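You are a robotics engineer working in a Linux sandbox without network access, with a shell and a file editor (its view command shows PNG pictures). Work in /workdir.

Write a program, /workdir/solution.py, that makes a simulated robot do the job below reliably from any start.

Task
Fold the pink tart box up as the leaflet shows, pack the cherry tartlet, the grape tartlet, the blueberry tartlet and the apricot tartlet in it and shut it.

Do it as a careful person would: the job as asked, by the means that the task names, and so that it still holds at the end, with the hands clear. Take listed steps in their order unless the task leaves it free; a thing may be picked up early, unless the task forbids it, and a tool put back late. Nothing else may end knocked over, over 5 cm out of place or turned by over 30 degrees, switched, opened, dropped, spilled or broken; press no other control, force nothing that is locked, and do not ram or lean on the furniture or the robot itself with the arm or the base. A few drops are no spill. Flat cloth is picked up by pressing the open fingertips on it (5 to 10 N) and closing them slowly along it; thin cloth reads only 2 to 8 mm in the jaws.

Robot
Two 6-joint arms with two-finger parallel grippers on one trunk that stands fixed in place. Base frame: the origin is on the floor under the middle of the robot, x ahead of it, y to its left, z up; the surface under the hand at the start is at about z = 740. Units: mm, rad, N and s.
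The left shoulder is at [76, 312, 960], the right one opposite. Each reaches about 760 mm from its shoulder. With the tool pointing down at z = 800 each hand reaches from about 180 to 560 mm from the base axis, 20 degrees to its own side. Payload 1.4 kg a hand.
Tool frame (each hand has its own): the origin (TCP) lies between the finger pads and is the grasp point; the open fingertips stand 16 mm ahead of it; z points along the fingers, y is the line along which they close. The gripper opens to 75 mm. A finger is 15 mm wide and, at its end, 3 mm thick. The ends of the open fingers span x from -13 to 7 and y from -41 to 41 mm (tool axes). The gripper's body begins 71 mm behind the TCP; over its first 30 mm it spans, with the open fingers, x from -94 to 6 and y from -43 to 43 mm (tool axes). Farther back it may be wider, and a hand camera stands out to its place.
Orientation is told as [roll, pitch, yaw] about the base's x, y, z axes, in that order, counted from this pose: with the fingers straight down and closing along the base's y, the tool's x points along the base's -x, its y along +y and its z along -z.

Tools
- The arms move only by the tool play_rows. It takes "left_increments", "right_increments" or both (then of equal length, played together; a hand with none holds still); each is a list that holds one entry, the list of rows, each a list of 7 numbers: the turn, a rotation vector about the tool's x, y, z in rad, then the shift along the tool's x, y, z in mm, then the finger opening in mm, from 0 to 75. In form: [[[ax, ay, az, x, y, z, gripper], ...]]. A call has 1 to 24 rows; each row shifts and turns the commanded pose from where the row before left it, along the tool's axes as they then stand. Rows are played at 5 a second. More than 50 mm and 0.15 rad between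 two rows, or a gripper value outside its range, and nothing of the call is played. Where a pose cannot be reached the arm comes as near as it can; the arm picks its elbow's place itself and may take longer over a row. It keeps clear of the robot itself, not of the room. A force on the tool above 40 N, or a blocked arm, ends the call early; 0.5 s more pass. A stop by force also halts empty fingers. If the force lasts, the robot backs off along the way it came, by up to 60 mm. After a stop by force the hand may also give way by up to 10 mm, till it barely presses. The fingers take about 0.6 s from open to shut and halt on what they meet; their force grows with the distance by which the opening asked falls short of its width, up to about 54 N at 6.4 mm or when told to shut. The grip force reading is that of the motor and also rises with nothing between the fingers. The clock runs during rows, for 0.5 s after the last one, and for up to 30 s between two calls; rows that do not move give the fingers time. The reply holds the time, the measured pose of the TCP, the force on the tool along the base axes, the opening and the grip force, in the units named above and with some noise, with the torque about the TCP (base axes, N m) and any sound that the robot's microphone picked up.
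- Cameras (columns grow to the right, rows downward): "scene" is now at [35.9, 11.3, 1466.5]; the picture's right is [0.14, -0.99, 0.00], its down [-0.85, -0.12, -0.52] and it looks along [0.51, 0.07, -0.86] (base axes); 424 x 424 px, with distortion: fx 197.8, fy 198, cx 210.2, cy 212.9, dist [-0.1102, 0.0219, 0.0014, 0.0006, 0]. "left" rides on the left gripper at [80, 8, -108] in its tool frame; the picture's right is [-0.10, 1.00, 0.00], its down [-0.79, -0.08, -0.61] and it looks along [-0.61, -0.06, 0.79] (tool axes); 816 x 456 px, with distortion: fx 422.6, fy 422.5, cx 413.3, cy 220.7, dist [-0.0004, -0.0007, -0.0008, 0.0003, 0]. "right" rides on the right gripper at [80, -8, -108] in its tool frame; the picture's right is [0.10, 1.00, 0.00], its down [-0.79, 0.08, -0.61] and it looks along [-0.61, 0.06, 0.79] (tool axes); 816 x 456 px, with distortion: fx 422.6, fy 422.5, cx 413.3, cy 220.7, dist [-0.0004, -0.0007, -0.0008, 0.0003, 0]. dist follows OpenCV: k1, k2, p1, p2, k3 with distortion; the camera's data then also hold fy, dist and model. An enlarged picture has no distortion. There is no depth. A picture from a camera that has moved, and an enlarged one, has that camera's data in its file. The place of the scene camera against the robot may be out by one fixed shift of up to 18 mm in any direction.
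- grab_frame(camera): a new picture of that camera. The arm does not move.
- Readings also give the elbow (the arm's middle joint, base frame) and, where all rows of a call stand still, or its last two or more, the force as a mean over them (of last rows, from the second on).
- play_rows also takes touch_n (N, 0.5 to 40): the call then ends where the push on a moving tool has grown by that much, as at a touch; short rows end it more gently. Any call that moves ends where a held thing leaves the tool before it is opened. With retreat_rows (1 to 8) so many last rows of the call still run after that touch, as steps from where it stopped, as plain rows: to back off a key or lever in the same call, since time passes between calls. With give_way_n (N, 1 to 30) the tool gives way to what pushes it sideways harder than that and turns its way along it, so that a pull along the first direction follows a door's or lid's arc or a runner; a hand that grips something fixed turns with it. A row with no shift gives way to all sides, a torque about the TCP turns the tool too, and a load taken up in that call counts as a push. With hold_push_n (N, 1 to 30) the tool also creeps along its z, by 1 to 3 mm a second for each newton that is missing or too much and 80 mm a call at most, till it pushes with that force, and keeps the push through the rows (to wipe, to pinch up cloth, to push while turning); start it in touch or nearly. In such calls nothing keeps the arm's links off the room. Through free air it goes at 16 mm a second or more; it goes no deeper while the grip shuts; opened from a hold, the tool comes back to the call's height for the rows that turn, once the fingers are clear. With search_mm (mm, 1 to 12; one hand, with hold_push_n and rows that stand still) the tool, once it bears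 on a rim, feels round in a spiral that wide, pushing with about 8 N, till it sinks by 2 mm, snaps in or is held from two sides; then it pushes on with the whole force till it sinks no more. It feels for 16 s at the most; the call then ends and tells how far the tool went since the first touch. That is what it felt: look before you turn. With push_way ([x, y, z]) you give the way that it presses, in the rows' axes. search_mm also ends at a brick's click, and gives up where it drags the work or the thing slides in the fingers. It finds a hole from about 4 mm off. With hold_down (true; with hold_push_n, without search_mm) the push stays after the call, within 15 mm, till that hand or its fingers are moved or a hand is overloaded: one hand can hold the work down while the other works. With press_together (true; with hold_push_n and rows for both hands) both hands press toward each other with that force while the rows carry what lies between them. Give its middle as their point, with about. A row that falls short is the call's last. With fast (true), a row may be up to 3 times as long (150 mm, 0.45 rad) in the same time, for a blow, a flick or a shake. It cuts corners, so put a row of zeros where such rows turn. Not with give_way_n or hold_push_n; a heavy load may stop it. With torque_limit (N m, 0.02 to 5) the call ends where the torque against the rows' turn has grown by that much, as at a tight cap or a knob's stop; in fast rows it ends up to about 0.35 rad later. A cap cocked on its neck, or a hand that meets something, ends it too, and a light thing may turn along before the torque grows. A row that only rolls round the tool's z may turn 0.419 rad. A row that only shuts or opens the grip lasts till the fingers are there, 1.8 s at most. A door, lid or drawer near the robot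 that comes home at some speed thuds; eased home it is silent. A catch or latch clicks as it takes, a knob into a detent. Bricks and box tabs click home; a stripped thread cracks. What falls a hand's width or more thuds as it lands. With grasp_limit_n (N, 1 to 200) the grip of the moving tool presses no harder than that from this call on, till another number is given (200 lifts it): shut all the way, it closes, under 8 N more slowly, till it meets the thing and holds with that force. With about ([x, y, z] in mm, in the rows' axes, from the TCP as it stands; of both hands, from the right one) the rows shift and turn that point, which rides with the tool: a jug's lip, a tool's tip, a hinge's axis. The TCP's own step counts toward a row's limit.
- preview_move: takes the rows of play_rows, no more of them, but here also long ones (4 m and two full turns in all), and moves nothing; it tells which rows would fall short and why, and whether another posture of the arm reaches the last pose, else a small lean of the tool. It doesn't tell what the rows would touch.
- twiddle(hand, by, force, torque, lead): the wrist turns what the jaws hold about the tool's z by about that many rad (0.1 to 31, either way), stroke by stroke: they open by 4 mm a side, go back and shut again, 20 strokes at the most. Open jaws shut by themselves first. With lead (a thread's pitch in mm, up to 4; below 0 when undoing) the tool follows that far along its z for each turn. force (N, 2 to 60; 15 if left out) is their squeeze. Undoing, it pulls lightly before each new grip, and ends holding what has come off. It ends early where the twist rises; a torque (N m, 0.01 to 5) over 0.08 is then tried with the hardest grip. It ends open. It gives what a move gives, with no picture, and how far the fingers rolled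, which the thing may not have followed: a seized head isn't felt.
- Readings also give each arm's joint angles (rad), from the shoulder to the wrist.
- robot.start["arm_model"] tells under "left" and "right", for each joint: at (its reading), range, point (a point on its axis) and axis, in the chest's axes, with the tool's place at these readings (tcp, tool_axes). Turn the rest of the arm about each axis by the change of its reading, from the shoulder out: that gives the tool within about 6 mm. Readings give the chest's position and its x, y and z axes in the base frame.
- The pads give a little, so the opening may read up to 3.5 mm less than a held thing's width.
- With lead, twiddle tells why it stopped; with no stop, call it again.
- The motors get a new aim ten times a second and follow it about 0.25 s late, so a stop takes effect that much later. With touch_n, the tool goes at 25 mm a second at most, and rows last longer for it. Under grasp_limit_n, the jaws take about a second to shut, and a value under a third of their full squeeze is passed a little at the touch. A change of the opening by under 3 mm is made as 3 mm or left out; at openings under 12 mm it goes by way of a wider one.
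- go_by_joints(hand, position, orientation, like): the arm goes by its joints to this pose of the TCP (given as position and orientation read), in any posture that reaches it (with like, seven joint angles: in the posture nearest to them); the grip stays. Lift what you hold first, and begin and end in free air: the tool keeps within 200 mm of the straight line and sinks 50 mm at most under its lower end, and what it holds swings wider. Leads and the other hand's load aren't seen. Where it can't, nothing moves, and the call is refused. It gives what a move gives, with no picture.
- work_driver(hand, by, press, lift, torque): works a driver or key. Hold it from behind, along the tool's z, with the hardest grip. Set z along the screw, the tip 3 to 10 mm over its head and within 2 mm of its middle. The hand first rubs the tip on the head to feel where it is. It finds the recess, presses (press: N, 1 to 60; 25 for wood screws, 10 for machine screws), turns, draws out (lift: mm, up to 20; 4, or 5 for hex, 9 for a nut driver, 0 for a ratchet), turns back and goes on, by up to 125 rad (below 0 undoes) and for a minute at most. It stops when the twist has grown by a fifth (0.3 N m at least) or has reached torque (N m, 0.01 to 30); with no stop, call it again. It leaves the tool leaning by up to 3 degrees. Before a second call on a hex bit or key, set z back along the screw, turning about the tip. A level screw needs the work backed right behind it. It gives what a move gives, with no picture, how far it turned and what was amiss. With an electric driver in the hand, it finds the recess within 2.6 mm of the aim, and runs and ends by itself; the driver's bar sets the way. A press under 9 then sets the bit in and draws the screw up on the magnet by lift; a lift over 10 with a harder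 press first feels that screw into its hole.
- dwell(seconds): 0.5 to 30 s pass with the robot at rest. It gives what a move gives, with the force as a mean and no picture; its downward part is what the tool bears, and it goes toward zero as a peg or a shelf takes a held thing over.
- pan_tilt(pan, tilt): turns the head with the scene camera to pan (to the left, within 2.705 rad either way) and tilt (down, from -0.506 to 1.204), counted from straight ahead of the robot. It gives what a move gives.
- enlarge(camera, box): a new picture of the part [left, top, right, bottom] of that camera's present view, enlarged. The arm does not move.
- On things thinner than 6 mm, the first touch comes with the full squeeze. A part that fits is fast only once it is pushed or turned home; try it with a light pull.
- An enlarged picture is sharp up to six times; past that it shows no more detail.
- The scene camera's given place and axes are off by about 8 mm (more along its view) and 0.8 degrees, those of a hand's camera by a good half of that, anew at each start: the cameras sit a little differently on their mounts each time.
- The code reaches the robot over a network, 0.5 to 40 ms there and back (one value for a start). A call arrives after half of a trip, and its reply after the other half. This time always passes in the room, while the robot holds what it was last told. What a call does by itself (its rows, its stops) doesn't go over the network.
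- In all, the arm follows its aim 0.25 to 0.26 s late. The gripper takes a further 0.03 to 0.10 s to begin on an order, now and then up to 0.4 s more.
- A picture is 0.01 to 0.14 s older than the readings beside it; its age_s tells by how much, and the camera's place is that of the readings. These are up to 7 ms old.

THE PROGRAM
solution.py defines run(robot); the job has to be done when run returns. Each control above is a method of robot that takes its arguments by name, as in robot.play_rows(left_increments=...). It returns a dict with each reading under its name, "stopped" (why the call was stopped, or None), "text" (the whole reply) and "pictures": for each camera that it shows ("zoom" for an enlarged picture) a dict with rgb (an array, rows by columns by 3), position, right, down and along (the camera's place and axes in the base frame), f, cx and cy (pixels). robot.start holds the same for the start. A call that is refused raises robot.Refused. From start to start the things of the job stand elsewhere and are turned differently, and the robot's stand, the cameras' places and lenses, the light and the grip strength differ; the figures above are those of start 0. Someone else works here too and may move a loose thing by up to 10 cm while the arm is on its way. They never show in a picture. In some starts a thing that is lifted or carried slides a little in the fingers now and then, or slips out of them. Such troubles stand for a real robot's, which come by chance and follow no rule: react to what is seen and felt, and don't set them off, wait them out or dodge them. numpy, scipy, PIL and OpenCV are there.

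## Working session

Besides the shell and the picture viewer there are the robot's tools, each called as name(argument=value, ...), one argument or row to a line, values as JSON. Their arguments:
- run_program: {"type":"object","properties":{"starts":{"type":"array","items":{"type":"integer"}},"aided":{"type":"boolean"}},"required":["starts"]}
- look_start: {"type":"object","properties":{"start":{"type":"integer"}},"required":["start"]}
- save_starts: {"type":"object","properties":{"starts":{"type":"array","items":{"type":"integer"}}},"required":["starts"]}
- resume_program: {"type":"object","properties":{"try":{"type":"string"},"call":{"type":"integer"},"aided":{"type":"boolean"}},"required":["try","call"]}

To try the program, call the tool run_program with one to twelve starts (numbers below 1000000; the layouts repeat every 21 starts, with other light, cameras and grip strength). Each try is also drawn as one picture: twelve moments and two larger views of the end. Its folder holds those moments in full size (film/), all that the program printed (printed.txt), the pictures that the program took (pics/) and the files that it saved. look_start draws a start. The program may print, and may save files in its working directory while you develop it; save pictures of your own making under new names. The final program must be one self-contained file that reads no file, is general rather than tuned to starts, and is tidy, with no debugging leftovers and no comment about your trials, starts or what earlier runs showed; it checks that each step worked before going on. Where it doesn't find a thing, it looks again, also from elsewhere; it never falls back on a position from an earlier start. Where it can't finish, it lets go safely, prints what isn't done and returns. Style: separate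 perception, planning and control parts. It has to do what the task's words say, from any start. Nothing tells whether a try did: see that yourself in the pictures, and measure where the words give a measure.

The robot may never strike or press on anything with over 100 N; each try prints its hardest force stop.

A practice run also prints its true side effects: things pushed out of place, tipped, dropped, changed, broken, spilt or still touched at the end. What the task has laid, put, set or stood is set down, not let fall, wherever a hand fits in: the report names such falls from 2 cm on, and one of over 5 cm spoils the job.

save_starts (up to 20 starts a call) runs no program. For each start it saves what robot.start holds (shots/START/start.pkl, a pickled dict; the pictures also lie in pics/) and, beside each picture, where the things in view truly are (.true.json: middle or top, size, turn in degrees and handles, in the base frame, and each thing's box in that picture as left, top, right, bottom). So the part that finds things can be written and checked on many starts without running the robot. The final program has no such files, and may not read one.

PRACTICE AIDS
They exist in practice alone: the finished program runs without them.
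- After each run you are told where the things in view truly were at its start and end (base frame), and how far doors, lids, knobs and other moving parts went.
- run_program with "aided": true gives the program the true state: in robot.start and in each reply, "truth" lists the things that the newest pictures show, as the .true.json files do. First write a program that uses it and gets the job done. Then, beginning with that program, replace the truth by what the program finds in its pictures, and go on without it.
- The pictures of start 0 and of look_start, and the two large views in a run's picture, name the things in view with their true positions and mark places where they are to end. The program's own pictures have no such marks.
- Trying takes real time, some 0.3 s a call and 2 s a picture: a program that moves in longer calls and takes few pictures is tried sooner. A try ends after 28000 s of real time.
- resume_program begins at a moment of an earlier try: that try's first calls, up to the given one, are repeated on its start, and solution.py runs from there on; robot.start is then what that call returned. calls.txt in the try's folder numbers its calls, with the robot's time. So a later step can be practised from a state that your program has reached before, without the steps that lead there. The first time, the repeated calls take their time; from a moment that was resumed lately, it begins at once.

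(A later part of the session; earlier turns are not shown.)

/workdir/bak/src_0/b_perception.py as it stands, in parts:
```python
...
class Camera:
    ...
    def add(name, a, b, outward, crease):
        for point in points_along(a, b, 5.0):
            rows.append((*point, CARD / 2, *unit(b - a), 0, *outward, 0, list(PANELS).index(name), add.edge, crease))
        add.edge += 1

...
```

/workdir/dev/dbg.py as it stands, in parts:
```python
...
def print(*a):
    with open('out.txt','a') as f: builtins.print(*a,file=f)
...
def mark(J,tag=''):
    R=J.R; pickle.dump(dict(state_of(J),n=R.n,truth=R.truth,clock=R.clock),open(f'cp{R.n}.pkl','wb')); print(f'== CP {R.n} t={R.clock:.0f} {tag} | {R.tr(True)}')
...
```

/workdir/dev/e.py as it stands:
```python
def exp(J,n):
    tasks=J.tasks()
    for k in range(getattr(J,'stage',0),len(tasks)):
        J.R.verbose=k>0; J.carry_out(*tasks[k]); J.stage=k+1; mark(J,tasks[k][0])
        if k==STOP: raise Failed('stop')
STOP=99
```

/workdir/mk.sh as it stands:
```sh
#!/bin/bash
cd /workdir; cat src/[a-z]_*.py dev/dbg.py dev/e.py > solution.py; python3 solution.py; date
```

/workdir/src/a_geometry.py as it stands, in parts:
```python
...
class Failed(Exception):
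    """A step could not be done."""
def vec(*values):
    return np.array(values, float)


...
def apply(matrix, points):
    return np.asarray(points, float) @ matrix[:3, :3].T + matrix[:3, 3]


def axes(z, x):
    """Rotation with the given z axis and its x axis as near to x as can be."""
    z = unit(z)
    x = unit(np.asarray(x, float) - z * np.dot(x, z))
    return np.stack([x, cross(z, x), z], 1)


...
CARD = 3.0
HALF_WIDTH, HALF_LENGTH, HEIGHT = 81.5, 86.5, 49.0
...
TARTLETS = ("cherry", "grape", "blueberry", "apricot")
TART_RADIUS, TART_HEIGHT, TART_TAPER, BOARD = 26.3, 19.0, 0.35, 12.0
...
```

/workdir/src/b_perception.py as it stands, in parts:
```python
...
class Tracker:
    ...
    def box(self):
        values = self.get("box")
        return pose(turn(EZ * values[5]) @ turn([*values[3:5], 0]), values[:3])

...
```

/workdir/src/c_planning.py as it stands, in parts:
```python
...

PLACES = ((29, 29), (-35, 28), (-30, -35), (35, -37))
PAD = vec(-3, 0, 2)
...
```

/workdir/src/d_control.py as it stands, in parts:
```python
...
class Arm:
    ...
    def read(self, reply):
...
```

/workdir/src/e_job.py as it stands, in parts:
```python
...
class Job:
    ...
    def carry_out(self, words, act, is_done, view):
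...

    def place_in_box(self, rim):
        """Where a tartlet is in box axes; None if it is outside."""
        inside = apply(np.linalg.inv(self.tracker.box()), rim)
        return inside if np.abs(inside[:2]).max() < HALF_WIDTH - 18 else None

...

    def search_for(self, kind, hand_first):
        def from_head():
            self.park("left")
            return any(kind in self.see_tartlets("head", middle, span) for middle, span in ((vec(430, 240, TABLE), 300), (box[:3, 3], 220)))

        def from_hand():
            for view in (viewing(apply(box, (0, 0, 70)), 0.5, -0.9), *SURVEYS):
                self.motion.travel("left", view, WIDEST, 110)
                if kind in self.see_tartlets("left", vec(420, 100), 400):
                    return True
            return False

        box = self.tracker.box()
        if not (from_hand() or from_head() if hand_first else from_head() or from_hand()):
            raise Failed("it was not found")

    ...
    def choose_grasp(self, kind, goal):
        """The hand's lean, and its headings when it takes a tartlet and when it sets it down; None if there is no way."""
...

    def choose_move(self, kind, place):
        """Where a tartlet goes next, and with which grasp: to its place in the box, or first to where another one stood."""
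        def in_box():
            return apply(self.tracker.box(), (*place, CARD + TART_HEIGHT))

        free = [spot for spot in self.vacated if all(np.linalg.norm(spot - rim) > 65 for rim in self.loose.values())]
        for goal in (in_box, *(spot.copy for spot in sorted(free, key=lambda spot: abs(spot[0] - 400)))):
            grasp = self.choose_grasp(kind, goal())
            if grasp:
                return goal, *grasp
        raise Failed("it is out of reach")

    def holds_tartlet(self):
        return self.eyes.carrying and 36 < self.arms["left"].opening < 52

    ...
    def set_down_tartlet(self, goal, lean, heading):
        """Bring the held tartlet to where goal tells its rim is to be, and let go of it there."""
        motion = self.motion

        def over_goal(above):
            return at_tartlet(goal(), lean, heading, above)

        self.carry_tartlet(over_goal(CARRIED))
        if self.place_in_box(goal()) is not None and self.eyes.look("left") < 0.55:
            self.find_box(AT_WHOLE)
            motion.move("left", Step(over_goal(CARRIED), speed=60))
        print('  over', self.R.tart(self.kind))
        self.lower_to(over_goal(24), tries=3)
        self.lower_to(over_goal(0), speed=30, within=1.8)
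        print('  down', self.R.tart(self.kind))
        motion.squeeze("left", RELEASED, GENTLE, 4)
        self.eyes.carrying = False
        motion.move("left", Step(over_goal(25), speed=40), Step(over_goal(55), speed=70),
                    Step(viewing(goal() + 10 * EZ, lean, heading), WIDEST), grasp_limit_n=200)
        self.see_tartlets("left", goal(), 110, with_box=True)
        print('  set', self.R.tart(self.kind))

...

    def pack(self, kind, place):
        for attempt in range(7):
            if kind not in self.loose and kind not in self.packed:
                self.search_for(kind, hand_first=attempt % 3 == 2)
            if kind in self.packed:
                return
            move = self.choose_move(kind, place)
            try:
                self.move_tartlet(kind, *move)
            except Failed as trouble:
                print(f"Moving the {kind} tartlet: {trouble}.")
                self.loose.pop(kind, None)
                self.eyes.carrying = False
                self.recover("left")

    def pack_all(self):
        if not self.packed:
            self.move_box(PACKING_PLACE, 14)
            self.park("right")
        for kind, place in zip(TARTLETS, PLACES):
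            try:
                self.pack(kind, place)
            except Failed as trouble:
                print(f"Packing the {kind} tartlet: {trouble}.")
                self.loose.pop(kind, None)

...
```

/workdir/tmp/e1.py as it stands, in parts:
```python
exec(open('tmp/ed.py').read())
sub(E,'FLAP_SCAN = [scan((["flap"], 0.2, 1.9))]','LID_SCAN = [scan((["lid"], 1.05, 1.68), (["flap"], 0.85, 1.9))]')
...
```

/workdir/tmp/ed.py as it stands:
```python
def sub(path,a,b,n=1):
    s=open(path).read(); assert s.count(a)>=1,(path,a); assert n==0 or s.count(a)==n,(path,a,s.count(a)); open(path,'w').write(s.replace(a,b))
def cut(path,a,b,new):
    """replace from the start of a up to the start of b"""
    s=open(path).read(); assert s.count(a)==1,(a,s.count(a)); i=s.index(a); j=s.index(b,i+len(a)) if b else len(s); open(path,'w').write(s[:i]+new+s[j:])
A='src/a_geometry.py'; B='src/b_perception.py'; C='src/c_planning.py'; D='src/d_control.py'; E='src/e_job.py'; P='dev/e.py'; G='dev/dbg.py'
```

```bash
cd /workdir && cat > tmp/e2.py <<'EOF'
exec(open('tmp/ed.py').read())
sub(C,'PLACES = ((29, 29), (-35, 28), (-30, -35), (35, -37))','PLACES = dict(zip(TARTLETS, ((29, 29), (-35, 28), (-30, -35), (35, -37))))')
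cut(E,'    def place_in_box','    def search_for','''    def in_box_axes(self, rim):
        return apply(np.linalg.inv(self.tracker.box()), rim)

    def is_in_box(self, rim):
        return np.abs(self.in_box_axes(rim)[:2]).max() < HALF_WIDTH - 18

    def see_tartlets(self, source, middle, span, with_box=False):
        """Note the tartlets that a camera shows within a span of a place; those at their places in the box, in its axes."""
        found = self.eyes.see_tartlets(source, middle, span, with_box)
        for kind, rim in found.items():
            self.loose.pop(kind, None)
            self.packed.pop(kind, None)
            if np.linalg.norm(self.in_box_axes(rim)[:2] - PLACES[kind]) < 21:
                self.packed[kind] = self.in_box_axes(rim)
            else:
                self.loose[kind] = rim
        return found

''')
cut(E,'    def choose_move','    def holds_tartlet','''    def choose_move(self, kind):
        """Where a tartlet goes next, and with which grasp: to its place in the box, or first to where another one stood."""
        def in_box():
            return apply(self.tracker.box(), (*PLACES[kind], CARD + TART_HEIGHT))

        free = [spot for spot in self.vacated if not self.is_in_box(spot) and all(np.linalg.norm(spot - rim) > 65 for rim in self.loose.values())]
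        for goal in (in_box, *(spot.copy for spot in sorted(free, key=lambda spot: abs(spot[0] - 400)))):
            grasp = self.choose_grasp(kind, goal())
            if grasp:
                return goal, *grasp
        raise Failed("it is out of reach")

''')
sub(E,'if self.place_in_box(goal()) is not None and','if self.is_in_box(goal()) and')
sub(E,'def pack(self, kind, place):','def pack(self, kind):')
sub(E,'''            move = self.choose_move(kind, place)
''','''            if attempt > 3 and self.is_in_box(self.loose[kind]):
                self.packed[kind] = self.in_box_axes(self.loose.pop(kind))
                return
            move = self.choose_move(kind)
''')
sub(E,'''        for kind, place in zip(TARTLETS, PLACES):
            try:
                self.pack(kind, place)''','''        for kind in TARTLETS:
            try:
                self.pack(kind)''')
EOF
python3 tmp/e2.py && grep -n "place_in_box\|PLACES" src/*.py dev/*.py; ./mk.sh && python3 dev/dry.py 5 2>&1 | tail -4 | cut -c1-300; cat dev/e_grip.py; ls runs | tail -30
```

```text
src/c_planning.py:278:PLACES = dict(zip(TARTLETS, ((29, 29), (-35, 28), (-30, -35), (35, -37))))
src/e_job.py:541:            if np.linalg.norm(self.in_box_axes(rim)[:2] - PLACES[kind]) < 21:
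src/e_job.py:591:            return apply(self.tracker.box(), (*PLACES[kind], CARD + TART_HEIGHT))
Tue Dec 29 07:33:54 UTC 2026
  grasp apricot [ 7.3   0.48 -0.63 -0.77]
5 ok 676 s; lowest over y>0/35: carry_out/raise_sides/hold/travel 32/54 carry_out/raise_sides/hold 26/58 carry_out/raise_sides/let_go -57/-36 carry_out/raise_front 19/38 carry_out/lock_front/roll_front 38/43 carry_out/pack_all/pack/move_tartlet/take_tartlet/lower_to 16/16 carry_out/pack_all/pack/mov
 margins carry_out/pack_all/move_box 0.13 carry_out/pack_all/move_box/leave_side 0.13 
 trunk carry_out/pack_all/move_box/grip_side/travel 122 carry_out/pack_all/move_box/travel 162 carry_out/pack_all/park/travel 114 carry_out/pack_all/pack/move_tartlet/take_tartlet/travel 138
def exp(J,n):
    tasks=J.tasks(); J.R.verbose=False
    J.carry_out(*tasks[0]); M=J.motion; arm=J.arms['left']
    J.search_for('cherry',False)
    for kind,(lim,target) in zip(TARTLETS,((2,0),(1.4,0),(2,47),(2,44))):
        if kind not in J.loose: J.search_for(kind,False)
        for lean in (0.2,0.3,0.1,0.4,0.5,0,-0.1,-0.2):
            w=J.ways_to(J.loose[kind],lean,70,kind)
            if w and max(w.values())>4: break
        if not w: continue
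        heading=max(w,key=w.get); expected=J.loose[kind]
        M.travel("left", viewing(expected, lean, heading), WIDEST)
        for above,span in ((24,140),(0,60)):
            J.see_tartlets("left", expected, span); expected=J.loose[kind]
            M.move("left", Step(at_tartlet(expected, lean, heading, above), 72, speed=50))
            M.settle("left", at_tartlet(expected, lean, heading, above), 1.5, 2)
        o=f'{kind} L{lim} T{target}:'
        for rep in range(30):
            M.squeeze('left',58,lim,3)
            M.squeeze('left',target,lim,7); o+=f' {arm.opening}/{arm.grip_force}'+'!'*bool(J.R.last['stopped'])
        M.move("left", Step(at_tartlet(expected, lean, heading, 12), speed=50)); o+=f' lifted {arm.opening}/{arm.grip_force} {J.R.tart(kind)[:22]}'
        M.move("left", Step(at_tartlet(expected, lean, heading, 0), speed=30))
        print('RES',o)
        M.squeeze('left',58,3.5,4)
        M.move("left", Step(at_tartlet(expected, lean, heading, 55), 70, speed=70), grasp_limit_n=200)
081_start32
081_start35
081_start43
081_start47
081_start48
082_start51
082_start53
082_start56
082_start68
082_start69
082_start75
082_start78
082_start81
083_start32
083_start51
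083_start68
083_start75
084_start25
084_start28
084_start32
084_start33
084_start75
085_start102
085_start105
085_start107
085_start108
085_start74
085_start90
085_start96
085_start99
```

```bash
cd /workdir && cat > tmp/e3.py <<'EOF'
exec(open('tmp/ed.py').read())
sub(E,'''            if attempt > 3 and self.is_in_box(self.loose[kind]):
                self.packed[kind] = self.in_box_axes(self.loose.pop(kind))
                return
            move = self.choose_move(kind)
''','''            move = self.choose_move(kind)
            if self.is_in_box(self.loose[kind]) and (attempt > 3 or not move):
                self.packed[kind] = self.in_box_axes(self.loose.pop(kind))
                return
            if not move:
                raise Failed("it is out of reach")
''')
sub(E,'''                return goal, *grasp
        raise Failed("it is out of reach")
''','''                return goal, *grasp
        return None
''')
EOF
python3 tmp/e3.py
cat > dev/e.py <<'EOF'
def exp(J,n):
    tasks=J.tasks(); m=re.search(r'start(\d+)',os.getcwd()); S=int(m.group(1)) if m else 0
    if S%2==0 and S:
        # test of the recoveries: one tartlet is put in a wrong place, and the lid is let go once
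        sd,tf,once=J.set_down_tartlet,J.tuck_flap,set()
        def wrong(goal,*a):
            if J.kind=='grape' and 'g' not in once and J.is_in_box(goal()):
                once.add('g'); print('TEST wrong place'); off=vec(12,-38,0) if S%4==0 else vec(-8,-30,0)
                return sd(lambda:goal()+off,*a)
            return sd(goal,*a)
        def fail():
            if 't' not in once: once.add('t'); raise Failed('TEST lid let go')
            tf()
        J.set_down_tartlet,J.tuck_flap=wrong,fail
    for k in range(getattr(J,'stage',0),len(tasks)):
        J.R.verbose=k>0; J.carry_out(*tasks[k]); J.stage=k+1; mark(J,tasks[k][0])
EOF
./mk.sh && python3 dev/dry.py 5 2>&1 | tail -3 | cut -c1-100; cat dev/lk.sh; echo; python3 -c "
print([(s,s%21) for s in range(109,135)])"
```

```text
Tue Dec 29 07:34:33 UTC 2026
5 ok 676 s; lowest over y>0/35: carry_out/raise_sides/hold/travel 32/54 carry_out/raise_sides/hold 2
 margins carry_out/pack_all/move_box 0.13 carry_out/pack_all/move_box/leave_side 0.13 
 trunk carry_out/pack_all/move_box/grip_side/travel 122 carry_out/pack_all/move_box/travel 162 carry
#!/bin/bash
# doubtful looks, troubles and checkpoints
for d in "$@"; do echo "### $d"; awk '/^== CP/{sub(/ \|.*/,""); printf "\n%s:",$0; next} /^  look/{ if ($0~/!/ || $3<0.8) {sub(/^  look/,""); sub(/ score/,""); printf " [%s]",$0}; next} /^#|^squeeze|^  (held|over|down|set|grasp|tarts)|SOUND|^slope/{next} {printf "\n   %s",$0}' $d/out.txt | cut -c1-${W:-700}; echo; done

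[(109, 4), (110, 5), (111, 6), (112, 7), (113, 8), (114, 9), (115, 10), (116, 11), (117, 12), (118, 13), (119, 14), (120, 15), (121, 16), (122, 17), (123, 18), (124, 19), (125, 20), (126, 0), (127, 1), (128, 2), (129, 3), (130, 4), (131, 5), (132, 6), (133, 7), (134, 8)]
```

run_program(
  starts=[110,112,114,116,109,111,117,123],
  aided=true,
)

```text
start 110: the program ran to its end; ended at 1217 s after 758 calls; force stops 0; side effects: none; picture: runs/086_start110/film.png
truly, at the start (base frame, mm): pink tart box middle [460.0, -291.0, 742.0], turned 180.0 degrees; cherry tartlet middle [388.0, 201.0, 762.0], turned -144.0 degrees; pink tart box inside top [460.0, -293.0, 743.0], turned 180.0 degrees; grape tartlet middle [318.0, 150.0, 762.0], turned -121.0 degrees; blueberry tartlet middle [446.0, 119.0, 762.0], turned -98.0 degrees; apricot tartlet middle [376.0, 69.0, 762.0], turned -75.0 degrees; pink tart box right side middle [354.0, -291.0, 742.0], turned to -0.0 degrees (shut 90.0, open 0.0); pastry board middle [382.0, 135.0, 746.0], turned -144.0 degrees; pink tart box right front ear middle [354.0, -179.0, 741.0], turned to 0.0 degrees (shut 90.0, open 0.0); pink tart box front wall middle [460.0, -180.0, 741.0], turned to 0.0 degrees (shut 90.0, open 0.0); pink tart box wall top middle [460.0, -152.0, 741.0], turned to -0.0 degrees (shut 90.0, open 0.0); pink tart box inner wall middle [460.0, -125.0, 741.0], turned to -0.0 degrees (shut 90.0, open 0.0); pink tart box right back ear middle [354.0, -402.0, 742.0], turned to -0.0 degrees (shut 90.0, open 0.0); pink tart box back wall middle [460.0, -403.0, 742.0], turned to -0.0 degrees (shut 90.0, open 0.0); pink tart box left side middle [566.0, -292.0, 742.0], turned to -0.0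 degrees (shut 90.0, open 0.0); pink tart box left front ear middle [566.0, -179.0, 741.0], turned to 0.0 degrees (shut 90.0, open 0.0)
truly, at the end (base frame, mm): pink tart box middle [377.0, -112.0, 741.0], turned 174.0 degrees; pink tart box inside top [377.0, -114.0, 743.0], turned 174.0 degrees; pink tart box right back ear middle [314.0, -189.0, 766.0], turned to 89.5 degrees (shut 90.0, open 0.0); pink tart box back wall middle [367.0, -199.0, 766.0], turned to 87.6 degrees (shut 90.0, open 0.0); pink tart box right lid wing middle [301.0, -108.0, 768.0], turned to 94.3 degrees (shut 90.0, open 0.0); pink tart box right side middle [296.0, -103.0, 766.0], turned to 90.3 degrees (shut 90.0, open 0.0); pink tart box lid middle [376.0, -119.0, 787.0], turned to 94.7 degrees (shut 90.0, open 0.0); pastry board middle [382.0, 135.0, 746.0], turned -144.0 degrees; pink tart box left lid wing middle [453.0, -125.0, 768.0], turned to 90.5 degrees (shut 90.0, open 0.0); pink tart box left side middle [458.0, -121.0, 766.0], turned to 89.6 degrees (shut 90.0, open 0.0)
truly, parts that move: pink tart box right side turns from 90 (shut) to 0 (open) degrees: -0 at the start, -0 to 161.7 on the way, 90.3 at the end; pink tart box right front ear turns from 90 (shut) to 0 (open) degrees: 0 at the start, -78.9 to 150.5 on the way, 89.6 at the end; pink tart box front wall turns from 90 (shut) to 0 (open) degrees: 0 at the start, 0 to 90.8 on the way, 89.4 at the end; pink tart box wall top turns from 90 (shut) to 0 (open) degrees: -0 at the start, -0.2 to 98.2 on the way, 90.8 at the end; pink tart box inner wall turns from 90 (shut) to 0 (open) degrees: -0 at the start, -0 to 107.9 on the way, 88.4 at the end; pink tart box right back ear turns from 90 (shut) to 0 (open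) degrees: -0 at the start, -78.9 to 154.6 on the way, 89.5 at the end; pink tart box back wall turns from 90 (shut) to 0 (open) degrees: -0 at the start, -0.9 to 90.5 on the way, 87.6 at the end; pink tart box left side turns from 90 (shut) to 0 (open) degrees: -0 at the start, -0 to 144.3 on the way, 89.6 at the end

start 112: the program ran to its end; ended at 169 s after 84 calls; force stops 0; side effects: none; picture: runs/086_start112/film.png
truly, at the start (base frame, mm): pink tart box middle [360.0, -191.0, 742.0], turned 180.0 degrees; cherry tartlet middle [369.0, 180.0, 762.0], turned 80.0 degrees; pink tart box inside top [360.0, -193.0, 743.0], turned 180.0 degrees; grape tartlet middle [383.0, 265.0, 762.0], turned 103.0 degrees; blueberry tartlet middle [270.0, 197.0, 762.0], turned 126.0 degrees; apricot tartlet middle [285.0, 282.0, 762.0], turned 149.0 degrees; pastry board middle [327.0, 231.0, 746.0], turned 80.0 degrees; pink tart box front wall middle [360.0, -80.0, 741.0], turned to 0.0 degrees (shut 90.0, open 0.0); pink tart box right front ear middle [254.0, -79.0, 741.0], turned to 0.0 degrees (shut 90.0, open 0.0); pink tart box wall top middle [360.0, -52.0, 741.0], turned to -0.0 degrees (shut 90.0, open 0.0); pink tart box inner wall middle [360.0, -25.0, 741.0], turned to -0.0 degrees (shut 90.0, open 0.0); pink tart box right side middle [254.0, -191.0, 742.0], turned to -0.0 degrees (shut 90.0, open 0.0); pink tart box left front ear middle [466.0, -79.0, 741.0], turned to 0.0 degrees (shut 90.0, open 0.0); pink tart box left side middle [466.0, -191.0, 742.0], turned to -0.0 degrees (shut 90.0, open 0.0); pink tart box back wall middle [360.0, -303.0, 742.0], turned to -0.0 degrees (shut 90.0, open 0.0); pink tart box right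 back ear middle [254.0, -302.0, 742.0], turned to -0.0 degrees (shut 90.0, open 0.0)
truly, at the end (base frame, mm): pink tart box middle [403.0, -178.0, 742.0], turned -179.0 degrees; cherry tartlet middle [369.0, 180.0, 762.0], turned 80.0 degrees; pink tart box inside top [403.0, -180.0, 743.0], turned -179.0 degrees; grape tartlet middle [383.0, 265.0, 762.0], turned 103.0 degrees; blueberry tartlet middle [270.0, 197.0, 762.0], turned 126.0 degrees; apricot tartlet middle [285.0, 282.0, 762.0], turned 149.0 degrees; pink tart box right lid wing middle [310.0, -400.0, 742.0], turned to 0.0 degrees (shut 90.0, open 0.0); pink tart box right back ear middle [299.0, -290.0, 746.0], turned to 0.0 degrees (shut 90.0, open 0.0); pink tart box lid middle [406.0, -395.0, 741.0], turned to 0.0 degrees (shut 90.0, open 0.0); pink tart box lid flap middle [407.0, -497.0, 741.0], turned to 0.0 degrees (shut 90.0, open 0.0); pastry board middle [327.0, 231.0, 746.0], turned 80.0 degrees; pink tart box back wall middle [405.0, -289.0, 742.0], turned to -0.0 degrees (shut 90.0, open 0.0); pink tart box right side middle [298.0, -179.0, 746.0], turned to 11.4 degrees (shut 90.0, open 0.0); pink tart box left lid wing middle [502.0, -397.0, 742.0], turned to 0.0 degrees (shut 90.0, open 0.0); pink tart box left back ear middle [511.0, -288.0, 742.0], turned to 0.0 degrees (shut 90.0, open 0.0); pink tart box right front ear middle [297.0, -67.0, 746.0], turned to 0.0 degrees (shut 90.0, open 0.0)
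truly, parts that move: pink tart box front wall turns from 90 (shut) to 0 (open) degrees: 0 at the start, 0 to 0 on the way, 0 at the end; pink tart box right front ear turns from 90 (shut) to 0 (open) degrees: 0 at the start, 0 to 0 on the way, 0 at the end; pink tart box wall top turns from 90 (shut) to 0 (open) degrees: -0 at the start, -0.1 to -0 on the way, -0 at the end; pink tart box inner wall turns from 90 (shut) to 0 (open) degrees: -0 at the start, -0 to 0.1 on the way, 0 at the end; pink tart box right side turns from 90 (shut) to 0 (open) degrees: -0 at the start, -0 to 38.9 on the way, 11.4 at the end; pink tart box left front ear turns from 90 (shut) to 0 (open) degrees: 0 at the start, 0 to 0 on the way, 0 at the end; pink tart box left side turns from 90 (shut) to 0 (open) degrees: -0 at the start, -0 to 0.1 on the way, 0.1 at the end; pink tart box back wall turns from 90 (shut) to 0 (open) degrees: -0 at the start, -0 to -0 on the way, -0 at the end

start 114: the program ran to its end; ended at 1170 s after 731 calls; force stops 0; side effects: none; picture: runs/086_start114/film.png
truly, at the start (base frame, mm): pink tart box middle [460.0, -91.0, 742.0], turned 180.0 degrees; cherry tartlet middle [421.0, 183.0, 762.0], turned 53.0 degrees; pink tart box inside top [460.0, -93.0, 743.0], turned 180.0 degrees; grape tartlet middle [473.0, 251.0, 762.0], turned 76.0 degrees; blueberry tartlet middle [342.0, 244.0, 762.0], turned 99.0 degrees; apricot tartlet middle [394.0, 312.0, 762.0], turned 122.0 degrees; pastry board middle [407.0, 248.0, 746.0], turned 53.0 degrees; pink tart box right side middle [354.0, -91.0, 742.0], turned to -0.0 degrees (shut 90.0, open 0.0); pink tart box right front ear middle [354.0, 21.0, 741.0], turned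 to 0.0 degrees (shut 90.0, open 0.0); pink tart box right back ear middle [354.0, -202.0, 742.0], turned to -0.0 degrees (shut 90.0, open 0.0); pink tart box inner wall middle [460.0, 75.0, 741.0], turned to -0.0 degrees (shut 90.0, open 0.0); pink tart box wall top middle [460.0, 48.0, 741.0], turned to -0.0 degrees (shut 90.0, open 0.0); pink tart box front wall middle [460.0, 20.0, 741.0], turned to 0.0 degrees (shut 90.0, open 0.0); pink tart box back wall middle [460.0, -203.0, 742.0], turned to -0.0 degrees (shut 90.0, open 0.0); pink tart box right lid wing middle [364.0, -312.0, 741.0], turned to 0.0 degrees (shut 90.0, open 0.0); pink tart box left front ear middle [566.0, 21.0, 741.0], turned to 0.0 degrees (shut 90.0, open 0.0)
truly, at the end (base frame, mm): pink tart box middle [382.0, -145.0, 741.0], turned 173.0 degrees; pink tart box inside top [382.0, -146.0, 743.0], turned 173.0 degrees; pink tart box right back ear middle [318.0, -221.0, 766.0], turned to 89.4 degrees (shut 90.0, open 0.0); pink tart box back wall middle [371.0, -232.0, 766.0], turned to 87.6 degrees (shut 90.0, open 0.0); pastry board middle [407.0, 248.0, 746.0], turned 53.0 degrees; pink tart box right lid wing middle [306.0, -139.0, 768.0], turned to 92.5 degrees (shut 90.0, open 0.0); pink tart box lid middle [381.0, -152.0, 787.0], turned to 94.8 degrees (shut 90.0, open 0.0); pink tart box right side middle [301.0, -134.0, 766.0], turned to 90.1 degrees (shut 90.0, open 0.0); pink tart box left lid wing middle [458.0, -159.0, 768.0], turned to 88.8 degrees (shut 90.0, open 0.0); pink tart box left side middle [463.0, -155.0, 766.0], turned to 90.4 degrees (shut 90.0, open 0.0); pink tart box wall top middle [393.0, -62.0, 791.0], turned to 90.5 degrees (shut 90.0, open 0.0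); pink tart box lid flap middle [392.0, -70.0, 764.0], turned to 84.9 degrees (shut 90.0, open 0.0); pink tart box inner wall middle [392.0, -66.0, 766.0], turned to 88.6 degrees (shut 90.0, open 0.0); pink tart box front wall middle [393.0, -58.0, 766.0], turned to 89.4 degrees (shut 90.0, open 0.0)
truly, parts that move: pink tart box right side turns from 90 (shut) to 0 (open) degrees: -0 at the start, -0 to 161 on the way, 90.1 at the end; pink tart box right front ear turns from 90 (shut) to 0 (open) degrees: 0 at the start, -78.9 to 151.6 on the way, 89.6 at the end; pink tart box right back ear turns from 90 (shut) to 0 (open) degrees: -0 at the start, -78.9 to 151.5 on the way, 89.4 at the end; pink tart box inner wall turns from 90 (shut) to 0 (open) degrees: -0 at the start, -0 to 110.6 on the way, 88.6 at the end; pink tart box wall top turns from 90 (shut) to 0 (open) degrees: -0 at the start, -0.2 to 98.4 on the way, 90.5 at the end; pink tart box front wall turns from 90 (shut) to 0 (open) degrees: 0 at the start, 0 to 91 on the way, 89.4 at the end; pink tart box back wall turns from 90 (shut) to 0 (open) degrees: -0 at the start, -0.7 to 90.5 on the way, 87.6 at the end; pink tart box right lid wing turns from 90 (shut) to 0 (open) degrees: 0 at the start, 0 to 164.8 on the way, 92.5 at the end

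start 116: the program ran to its end; ended at 1215 s after 763 calls; force stops 0; side effects: none; picture: runs/086_start116/film.png
truly, at the start (base frame, mm): pink tart box middle [360.0, -191.0, 742.0], turned 180.0 degrees; cherry tartlet middle [347.0, 256.0, 762.0], turned 153.0 degrees; pink tart box inside top [360.0, -193.0, 743.0], turned 180.0 degrees; grape tartlet middle [270.0, 295.0, 762.0], turned 176.0 degrees; blueberry tartlet middle [301.0, 167.0, 762.0], turned -161.0 degrees; apricot tartlet middle [225.0, 206.0, 762.0], turned -138.0 degrees; pink tart box right front ear middle [254.0, -79.0, 741.0], turned to 0.0 degrees (shut 90.0, open 0.0); pastry board middle [286.0, 231.0, 746.0], turned 153.0 degrees; pink tart box wall top middle [360.0, -52.0, 741.0], turned to -0.0 degrees (shut 90.0, open 0.0); pink tart box front wall middle [360.0, -80.0, 741.0], turned to 0.0 degrees (shut 90.0, open 0.0); pink tart box inner wall middle [360.0, -25.0, 741.0], turned to -0.0 degrees (shut 90.0, open 0.0); pink tart box right side middle [254.0, -191.0, 742.0], turned to -0.0 degrees (shut 90.0, open 0.0); pink tart box left front ear middle [466.0, -79.0, 741.0], turned to 0.0 degrees (shut 90.0, open 0.0); pink tart box left side middle [466.0, -191.0, 742.0], turned to -0.0 degrees (shut 90.0, open 0.0); pink tart box right back ear middle [254.0, -302.0, 742.0], turned to -0.0 degrees (shut 90.0, open 0.0); pink tart box back wall middle [360.0, -303.0, 742.0], turned to -0.0 degrees (shut 90.0, open 0.0)
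truly, at the end (base frame, mm): pink tart box middle [380.0, -116.0, 741.0], turned 176.0 degrees; pastry board middle [286.0, 231.0, 746.0], turned 153.0 degrees; pink tart box right back ear middle [321.0, -195.0, 766.0], turned to 89.4 degrees (shut 90.0, open 0.0); pink tart box back wall middle [374.0, -203.0, 766.0], turned to 87.7 degrees (shut 90.0, open 0.0); pink tart box right lid wing middle [305.0, -115.0, 768.0], turned to 94.2 degrees (shut 90.0, open 0.0); pink tart box right side middle [299.0, -110.0, 766.0], turned to 89.9 degrees (shut 90.0, open 0.0); pink tart box lid middle [380.0, -123.0, 787.0], turned to 94.6 degrees (shut 90.0, open 0.0); pink tart box left lid wing middle [457.0, -125.0, 768.0], turned to 90.7 degrees (shut 90.0, open 0.0); pink tart box left side middle [462.0, -121.0, 766.0], turned to 89.6 degrees (shut 90.0, open 0.0)
truly, parts that move: pink tart box right front ear turns from 90 (shut) to 0 (open) degrees: 0 at the start, -78.2 to 146.4 on the way, 89.6 at the end; pink tart box wall top turns from 90 (shut) to 0 (open) degrees: -0 at the start, -0.2 to 98.3 on the way, 90.3 at the end; pink tart box front wall turns from 90 (shut) to 0 (open) degrees: 0 at the start, 0 to 90.9 on the way, 89.4 at the end; pink tart box inner wall turns from 90 (shut) to 0 (open) degrees: -0 at the start, -0 to 111 on the way, 88.9 at the end; pink tart box right side turns from 90 (shut) to 0 (open) degrees: -0 at the start, -0 to 161 on the way, 89.9 at the end; pink tart box left front ear turns from 90 (shut) to 0 (open) degrees: 0 at the start, -21.2 to 153 on the way, 89.6 at the end; pink tart box left side turns from 90 (shut) to 0 (open) degrees: -0 at the start, -0 to 144 on the way, 89.6 at the end; pink tart box right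 back ear turns from 90 (shut) to 0 (open) degrees: -0 at the start, -77.7 to 150.8 on the way, 89.4 at the end

start 109: the program ran to its end; ended at 1073 s after 676 calls; force stops 0; side effects: none; picture: runs/086_start109/film.png
truly, at the start (base frame, mm): pink tart box middle [410.0, -241.0, 742.0], turned 180.0 degrees; cherry tartlet middle [407.0, 191.0, 762.0], turned 151.0 degrees; pink tart box inside top [410.0, -243.0, 743.0], turned 180.0 degrees; grape tartlet middle [332.0, 232.0, 762.0], turned 174.0 degrees; blueberry tartlet middle [359.0, 103.0, 762.0], turned -163.0 degrees; apricot tartlet middle [284.0, 145.0, 762.0], turned -140.0 degrees; pastry board middle [345.0, 168.0, 746.0], turned 151.0 degrees; pink tart box right front ear middle [304.0, -129.0, 741.0], turned to 0.0 degrees (shut 90.0, open 0.0); pink tart box right side middle [304.0, -241.0, 742.0], turned to -0.0 degrees (shut 90.0, open 0.0); pink tart box front wall middle [410.0, -130.0, 741.0], turned to 0.0 degrees (shut 90.0, open 0.0); pink tart box wall top middle [410.0, -102.0, 741.0], turned to -0.0 degrees (shut 90.0, open 0.0); pink tart box inner wall middle [410.0, -75.0, 741.0], turned to -0.0 degrees (shut 90.0, open 0.0); pink tart box left front ear middle [516.0, -129.0, 741.0], turned to 0.0 degrees (shut 90.0, open 0.0); pink tart box right back ear middle [304.0, -352.0, 742.0], turned to -0.0 degrees (shut 90.0, open 0.0); pink tart box left side middle [516.0, -242.0, 742.0], turned to -0.0 degrees (shut 90.0, open 0.0); pink tart box back wall middle [410.0, -353.0, 742.0], turned to -0.0 degrees (shut 90.0, open 0.0)
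truly, at the end (base frame, mm): pink tart box middle [374.0, -137.0, 741.0], turned 178.0 degrees; pink tart box right back ear middle [318.0, -219.0, 766.0], turned to 89.4 degrees (shut 90.0, open 0.0); pink tart box back wall middle [372.0, -225.0, 766.0], turned to 87.6 degrees (shut 90.0, open 0.0); pink tart box right lid wing middle [299.0, -140.0, 768.0], turned to 94.8 degrees (shut 90.0, open 0.0); pastry board middle [345.0, 168.0, 746.0], turned 151.0 degrees; pink tart box right side middle [293.0, -135.0, 766.0], turned to 89.9 degrees (shut 90.0, open 0.0); pink tart box lid middle [374.0, -144.0, 787.0], turned to 94.7 degrees (shut 90.0, open 0.0); pink tart box left lid wing middle [451.0, -144.0, 768.0], turned to 90.7 degrees (shut 90.0, open 0.0); pink tart box left side middle [455.0, -140.0, 766.0], turned to 90.3 degrees (shut 90.0, open 0.0); pink tart box right front ear middle [324.0, -52.0, 766.0], turned to 89.6 degrees (shut 90.0, open 0.0); pink tart box wall top middle [377.0, -54.0, 790.0], turned to 91.0 degrees (shut 90.0, open 0.0); pink tart box lid flap middle [376.0, -62.0, 764.0], turned to 85.0 degrees (shut 90.0, open 0.0); pink tart box inner wall middle [377.0, -58.0, 766.0], turned to 88.1 degrees (shut 90.0, open 0.0); pink tart box front wall middle [377.0, -51.0, 766.0], turned to 89.4 degrees (shut 90.0, open 0.0)
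truly, parts that move: pink tart box right front ear turns from 90 (shut) to 0 (open) degrees: 0 at the start, -78.4 to 151.7 on the way, 89.6 at the end; pink tart box right side turns from 90 (shut) to 0 (open) degrees: -0 at the start, -0 to 161 on the way, 89.9 at the end; pink tart box front wall turns from 90 (shut) to 0 (open) degrees: 0 at the start, 0 to 91.1 on the way, 89.4 at the end; pink tart box wall top turns from 90 (shut) to 0 (open) degrees: -0 at the start, -0.2 to 98.3 on the way, 91 at the end; pink tart box inner wall turns from 90 (shut) to 0 (open) degrees: -0 at the start, -0 to 110.8 on the way, 88.1 at the end; pink tart box left front ear turns from 90 (shut) to 0 (open) degrees: 0 at the start, -20.8 to 153.1 on the way, 89.6 at the end; pink tart box right back ear turns from 90 (shut) to 0 (open) degrees: -0 at the start, -78.4 to 151.9 on the way, 89.4 at the end; pink tart box left side turns from 90 (shut) to 0 (open) degrees: -0 at the start, -0 to 143.7 on the way, 90.3 at the end

start 111: the program ran to its end; ended at 1085 s after 674 calls; force stops 1, the hardest at 40 N; side effects: none; picture: runs/086_start111/film.png
truly, at the start (base frame, mm): pink tart box middle [410.0, -92.0, 742.0], turned -180.0 degrees; cherry tartlet middle [359.0, 411.0, 762.0], turned -124.0 degrees; pink tart box inside top [410.0, -94.0, 743.0], turned -180.0 degrees; grape tartlet middle [311.0, 340.0, 762.0], turned -101.0 degrees; blueberry tartlet middle [442.0, 356.0, 762.0], turned -78.0 degrees; apricot tartlet middle [394.0, 284.0, 762.0], turned -55.0 degrees; pink tart box right front ear middle [304.0, 20.0, 741.0], turned to 0.0 degrees (shut 90.0, open 0.0); pastry board middle [377.0, 348.0, 746.0], turned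 -124.0 degrees; pink tart box right side middle [304.0, -92.0, 742.0], turned to -0.0 degrees (shut 90.0, open 0.0); pink tart box front wall middle [410.0, 19.0, 741.0], turned to 0.0 degrees (shut 90.0, open 0.0); pink tart box wall top middle [410.0, 47.0, 741.0], turned to -0.0 degrees (shut 90.0, open 0.0); pink tart box inner wall middle [409.0, 74.0, 741.0], turned to -0.0 degrees (shut 90.0, open 0.0); pink tart box right back ear middle [304.0, -203.0, 742.0], turned to -0.0 degrees (shut 90.0, open 0.0); pink tart box left front ear middle [516.0, 20.0, 741.0], turned to 0.0 degrees (shut 90.0, open 0.0); pink tart box back wall middle [410.0, -204.0, 742.0], turned to -0.0 degrees (shut 90.0, open 0.0); pink tart box left side middle [516.0, -92.0, 742.0], turned to -0.0 degrees (shut 90.0, open 0.0)
truly, at the end (base frame, mm): pink tart box middle [375.0, -128.0, 741.0], turned 179.0 degrees; pastry board middle [377.0, 348.0, 746.0], turned -124.0 degrees; pink tart box right back ear middle [319.0, -211.0, 766.0], turned to 89.5 degrees (shut 90.0, open 0.0); pink tart box back wall middle [373.0, -216.0, 766.0], turned to 87.6 degrees (shut 90.0, open 0.0); pink tart box right lid wing middle [300.0, -131.0, 768.0], turned to 95.0 degrees (shut 90.0, open 0.0); pink tart box right side middle [294.0, -127.0, 766.0], turned to 90.3 degrees (shut 90.0, open 0.0); pink tart box lid middle [375.0, -136.0, 787.0], turned to 94.7 degrees (shut 90.0, open 0.0); pink tart box left lid wing middle [451.0, -135.0, 768.0], turned to 91.0 degrees (shut 90.0, open 0.0); pink tart box left side middle [457.0, -130.0, 766.0], turned to 89.7 degrees (shut 90.0, open 0.0); pink tart box right front ear middle [325.0, -44.0, 766.0], turned to 89.6 degrees (shut 90.0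, open 0.0); pink tart box wall top middle [377.0, -45.0, 790.0], turned to 91.2 degrees (shut 90.0, open 0.0); pink tart box lid flap middle [377.0, -53.0, 764.0], turned to 85.0 degrees (shut 90.0, open 0.0); pink tart box inner wall middle [377.0, -49.0, 766.0], turned to 88.0 degrees (shut 90.0, open 0.0)
truly, parts that move: pink tart box right front ear turns from 90 (shut) to 0 (open) degrees: 0 at the start, -77.8 to 155.9 on the way, 89.6 at the end; pink tart box right side turns from 90 (shut) to 0 (open) degrees: -0 at the start, -0 to 160.7 on the way, 90.3 at the end; pink tart box front wall turns from 90 (shut) to 0 (open) degrees: 0 at the start, 0 to 90.6 on the way, 89.4 at the end; pink tart box wall top turns from 90 (shut) to 0 (open) degrees: -0 at the start, -0.2 to 98.4 on the way, 91.2 at the end; pink tart box inner wall turns from 90 (shut) to 0 (open) degrees: -0 at the start, -0 to 110.2 on the way, 88 at the end; pink tart box right back ear turns from 90 (shut) to 0 (open) degrees: -0 at the start, -76.8 to 152.7 on the way, 89.5 at the end; pink tart box left front ear turns from 90 (shut) to 0 (open) degrees: 0 at the start, -18.2 to 154.1 on the way, 89.6 at the end; pink tart box back wall turns from 90 (shut) to 0 (open) degrees: -0 at the start, -0.5 to 90.5 on the way, 87.6 at the end

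start 117: the program ran to its end; ended at 1065 s after 654 calls; force stops 0; side effects: none; picture: runs/086_start117/film.png
truly, at the start (base frame, mm): pink tart box middle [510.0, -142.0, 742.0], turned 180.0 degrees; cherry tartlet middle [628.0, 162.0, 762.0], turned 96.0 degrees; pink tart box inside top [510.0, -143.0, 743.0], turned 180.0 degrees; grape tartlet middle [619.0, 248.0, 762.0], turned 119.0 degrees; blueberry tartlet middle [528.0, 151.0, 762.0], turned 142.0 degrees; apricot tartlet middle [519.0, 237.0, 762.0], turned 165.0 degrees; pink tart box right side middle [404.0, -141.0, 742.0], turned to -0.0 degrees (shut 90.0, open 0.0); pink tart box right front ear middle [404.0, -29.0, 741.0], turned to 0.0 degrees (shut 90.0, open 0.0); pink tart box right back ear middle [404.0, -252.0, 742.0], turned to -0.0 degrees (shut 90.0, open 0.0); pink tart box front wall middle [510.0, -30.0, 741.0], turned to 0.0 degrees (shut 90.0, open 0.0); pink tart box wall top middle [510.0, -2.0, 741.0], turned to -0.0 degrees (shut 90.0, open 0.0); pink tart box back wall middle [510.0, -253.0, 742.0], turned to -0.0 degrees (shut 90.0, open 0.0); pink tart box inner wall middle [510.0, 25.0, 741.0], turned to -0.0 degrees (shut 90.0, open 0.0); pink tart box right lid wing middle [414.0, -362.0, 741.0], turned to 0.0 degrees (shut 90.0, open 0.0); pink tart box left side middle [616.0, -142.0, 742.0], turned to -0.0 degrees (shut 90.0, open 0.0); pink tart box lid middle [510.0, -359.0, 741.0], turned to 0.0 degrees (shut 90.0, open 0.0)
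truly, at the end (base frame, mm): pink tart box middle [386.0, -136.0, 741.0], turned 179.0 degrees; pink tart box inside top [386.0, -137.0, 743.0], turned 179.0 degrees; pink tart box right back ear middle [331.0, -218.0, 766.0], turned to 89.4 degrees (shut 90.0, open 0.0); pink tart box back wall middle [385.0, -223.0, 766.0], turned to 87.6 degrees (shut 90.0, open 0.0); pink tart box right lid wing middle [310.0, -139.0, 768.0], turned to 94.8 degrees (shut 90.0, open 0.0); pink tart box right side middle [304.0, -135.0, 766.0], turned to 90.1 degrees (shut 90.0, open 0.0); pink tart box lid middle [386.0, -143.0, 787.0], turned to 94.7 degrees (shut 90.0, open 0.0); pink tart box left lid wing middle [462.0, -141.0, 768.0], turned to 90.9 degrees (shut 90.0, open 0.0); pink tart box left side middle [468.0, -137.0, 766.0], turned to 89.6 degrees (shut 90.0, open 0.0); pink tart box right front ear middle [335.0, -52.0, 766.0], turned to 89.6 degrees (shut 90.0, open 0.0); pink tart box wall top middle [387.0, -52.0, 791.0], turned to 90.2 degrees (shut 90.0, open 0.0); pink tart box lid flap middle [387.0, -60.0, 764.0], turned to 85.0 degrees (shut 90.0, open 0.0)
truly, parts that move: pink tart box right side turns from 90 (shut) to 0 (open) degrees: -0 at the start, -0 to 160.2 on the way, 90.1 at the end; pink tart box right front ear turns from 90 (shut) to 0 (open) degrees: 0 at the start, -76.6 to 148.9 on the way, 89.6 at the end; pink tart box right back ear turns from 90 (shut) to 0 (open) degrees: -0 at the start, -76.6 to 152.9 on the way, 89.4 at the end; pink tart box front wall turns from 90 (shut) to 0 (open) degrees: 0 at the start, 0 to 91.1 on the way, 89.4 at the end; pink tart box wall top turns from 90 (shut) to 0 (open) degrees: -0 at the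 start, -0.2 to 98.3 on the way, 90.2 at the end; pink tart box back wall turns from 90 (shut) to 0 (open) degrees: -0 at the start, -0.7 to 90.5 on the way, 87.6 at the end; pink tart box inner wall turns from 90 (shut) to 0 (open) degrees: -0 at the start, -0 to 110.9 on the way, 89 at the end; pink tart box right lid wing turns from 90 (shut) to 0 (open) degrees: 0 at the start, 0 to 164 on the way, 94.8 at the end

start 123: the program ran to its end; ended at 1045 s after 636 calls; force stops 0; side effects: none; picture: runs/086_start123/film.png
truly, at the start (base frame, mm): pink tart box middle [460.0, -141.0, 742.0], turned 180.0 degrees; cherry tartlet middle [408.0, 332.0, 762.0], turned -96.0 degrees; pink tart box inside top [460.0, -143.0, 743.0], turned 180.0 degrees; grape tartlet middle [399.0, 247.0, 762.0], turned -73.0 degrees; blueberry tartlet middle [507.0, 321.0, 762.0], turned -50.0 degrees; apricot tartlet middle [498.0, 236.0, 762.0], turned -27.0 degrees; pink tart box right front ear middle [354.0, -29.0, 741.0], turned to 0.0 degrees (shut 90.0, open 0.0); pink tart box right side middle [354.0, -141.0, 742.0], turned to -0.0 degrees (shut 90.0, open 0.0); pink tart box front wall middle [460.0, -30.0, 741.0], turned to 0.0 degrees (shut 90.0, open 0.0); pink tart box wall top middle [460.0, -2.0, 741.0], turned to -0.0 degrees (shut 90.0, open 0.0); pink tart box right back ear middle [354.0, -252.0, 742.0], turned to -0.0 degrees (shut 90.0, open 0.0); pink tart box inner wall middle [460.0, 25.0, 741.0], turned to -0.0 degrees (shut 90.0, open 0.0); pink tart box back wall middle [460.0, -253.0, 742.0], turned to -0.0 degrees (shut 90.0, open 0.0); pink tart box left front ear middle [566.0, -29.0, 741.0], turned to 0.0 degrees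 (shut 90.0, open 0.0); pink tart box left side middle [566.0, -141.0, 742.0], turned to -0.0 degrees (shut 90.0, open 0.0); pink tart box right lid wing middle [364.0, -362.0, 741.0], turned to 0.0 degrees (shut 90.0, open 0.0)
truly, at the end (base frame, mm): pink tart box middle [378.0, -116.0, 741.0], turned 178.0 degrees; pink tart box right back ear middle [321.0, -197.0, 766.0], turned to 89.5 degrees (shut 90.0, open 0.0); pink tart box back wall middle [375.0, -203.0, 766.0], turned to 87.7 degrees (shut 90.0, open 0.0); pastry board middle [453.0, 284.0, 746.0], turned -96.0 degrees; pink tart box right lid wing middle [301.0, -117.0, 768.0], turned to 90.2 degrees (shut 90.0, open 0.0); pink tart box right side middle [297.0, -113.0, 766.0], turned to 90.4 degrees (shut 90.0, open 0.0); pink tart box lid middle [378.0, -122.0, 787.0], turned to 94.6 degrees (shut 90.0, open 0.0); pink tart box left lid wing middle [454.0, -123.0, 768.0], turned to 90.6 degrees (shut 90.0, open 0.0); pink tart box left side middle [459.0, -118.0, 766.0], turned to 89.6 degrees (shut 90.0, open 0.0)
truly, parts that move: pink tart box right front ear turns from 90 (shut) to 0 (open) degrees: 0 at the start, -78.9 to 154.7 on the way, 89.6 at the end; pink tart box right side turns from 90 (shut) to 0 (open) degrees: -0 at the start, -0 to 161.2 on the way, 90.4 at the end; pink tart box front wall turns from 90 (shut) to 0 (open) degrees: 0 at the start, 0 to 91.3 on the way, 89.4 at the end; pink tart box wall top turns from 90 (shut) to 0 (open) degrees: -0 at the start, -0.2 to 98.4 on the way, 90.2 at the end; pink tart box right back ear turns from 90 (shut) to 0 (open) degrees: -0 at the start, -78.9 to 152 on the way, 89.5 at the end; pink tart box inner wall turns from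 90 (shut) to 0 (open) degrees: -0 at the start, -0 to 108.3 on the way, 89 at the end; pink tart box back wall turns from 90 (shut) to 0 (open) degrees: -0 at the start, -0.5 to 90.5 on the way, 87.7 at the end; pink tart box left front ear turns from 90 (shut) to 0 (open) degrees: 0 at the start, -20.2 to 157.8 on the way, 89.6 at the end
```

```bash
cd /workdir; mkdir -p bak/src_086 && cp src/*.py bak/src_086/; cat runs/086_start112/out.txt | cut -c1-220; cat runs/086_start112/printed.txt | tail
```

```text
  look#5 h 0.96 323 err(-8,-3,0) 
  look#6 h 0.98 272 err(-8,-3,0) 
  look#8 r 0.68 110c err(-4,-3,0) 
  look#10 r 0.73 83c err(-3,-3,0) 
  look#12 r 0.73 55c err(-3,-2,0) 
  look#15 r 0.67 66c err(-3,-2,0) 
  look#22 h 0.98 342 err(-3,-1,-0) 
  look#23 h 0.96 266 err(-3,-1,-0) 
  look#25 l 0.96 190 err(1,-2,-0) 
  look#27 l 0.99 157 err(2,-2,-0) 
  look#29 l 1.00 174 err(2,-2,-0) 
  look#31 l 0.96 149 err(2,-2,-0) 
  look#33 h 0.96 267 err(2,-2,-0) 
== CP 33 t=52 lay the blank ready | (406,-188,2)y0 
#35 hold l[1 167 3] e[1 -1 -0] F[-0 2 23] g0/43 | 
  look#37 r 0.59 84c err(-2,-5,-0) 
#38 prise r[-72 -1 6][-138 -1 2] e[-2 -1 3] F[4 2 18] g66/0 | 
#39 prise r[-81 0 5][-130 0 3] e[-5 0 2] F[-4 2 24] g49/16 | (406,-188,1)y0 
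#40 prise r[-87 1 5][-130 1 3] e[-3 1 2] F[1 0 19] g43/0 | (406,-188,2)y0 
#41 prise r[-82 2 10][-117 3 34] e[4 2 5] F[-4 1 27] g42/18 | (406,-188,1)y0 NS=39 
#42 leave r[-88 3 71][-163 3 71] e[2 3 1] F[2 1 -1] g75/0 | (406,-188,2)y0 NS=11 
  look#44 r 0.55 89c err(-2,-9,-0) NS=13/11 score
Trying to raise the side walls: the box does not look as expected.
#45 get_clear r[-50 7 163][-125 6 161] e[6 0 4] F[-0 0 -1] g75/0 | 
#47 get_clear l[8 161 91][8 178 81] e[3 -4 4] F[1 0 -2] g20/0 | (406,-185,2)y0 
  look#51 h 0.94 227 err(2,-2,-0) FS=0/0 FFE=0/0 FBE=0/0 NS=12/11 NFE=0/0 NBE=1/0 score
#53 hold l[0 169 3] e[0 1 -0] F[-3 2 23] g0/45 | 
  look#55 r 0.51 83c err(2,-2,-0) 
Trying to raise the side walls: the box does not look as expected.
#56 get_clear r[-55 2 162][-130 2 160] e[4 2 3] F[-0 1 -3] g75/0 | 
#58 get_clear l[1 157 89][0 174 79] e[0 -3 1] F[-0 -1 -2] g20/0 | (405,-182,1)y0 
  look#62 h 0.96 231 err(2,-2,0) FS=0/0 FFE=-0/0 FBE=0/0 NS=12/11 NFE=-0/0 NBE=1/0 score
#64 hold l[-1 169 2] e[-1 1 -1] F[1 2 24] g0/44 | (405,-182,2)y0 
  look#66 r 0.51 83c err(2,-2,0) 
Trying to raise the side walls: the box does not look as expected.
#67 get_clear r[-54 1 161][-129 1 159] e[4 1 2] F[1 1 -2] g75/0 | 
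#69 get_clear l[2 158 89][2 175 79] e[2 -2 2] F[-1 -0 -3] g20/0 | (404,-179,2)y0 
  look#73 h 0.97 252 err(2,-2,0) FS=0/0 FFE=1/0 FBE=1/0 NS=12/11 NFE=-0/0 NBE=1/0 score
#75 hold l[-1 168 3] e[-1 -0 -0] F[-1 2 24] g0/44 | 
  look#77 r 0.49 80c err(2,-2,0) 
Trying to raise the side walls: the box does not look as expected.
#78 get_clear r[-54 3 160][-129 3 159] e[5 3 1] F[0 1 -2] g75/0 | 
#80 get_clear l[0 158 90][-0 175 80] e[1 -1 2] F[-0 -0 -2] g20/0 | (403,-178,2)y1 
  look#84 h 0.97 254 err(2,-2,-1) FS=0/0 FFE=1/0 FBE=0/0 NS=12/11 NFE=-0/0 NBE=1/0 score
FAILED it did not work in four tries ['exp:2450', 'carry_out:1560']
END 84 169.0 (403,-178,2)y1 NS=11 
```

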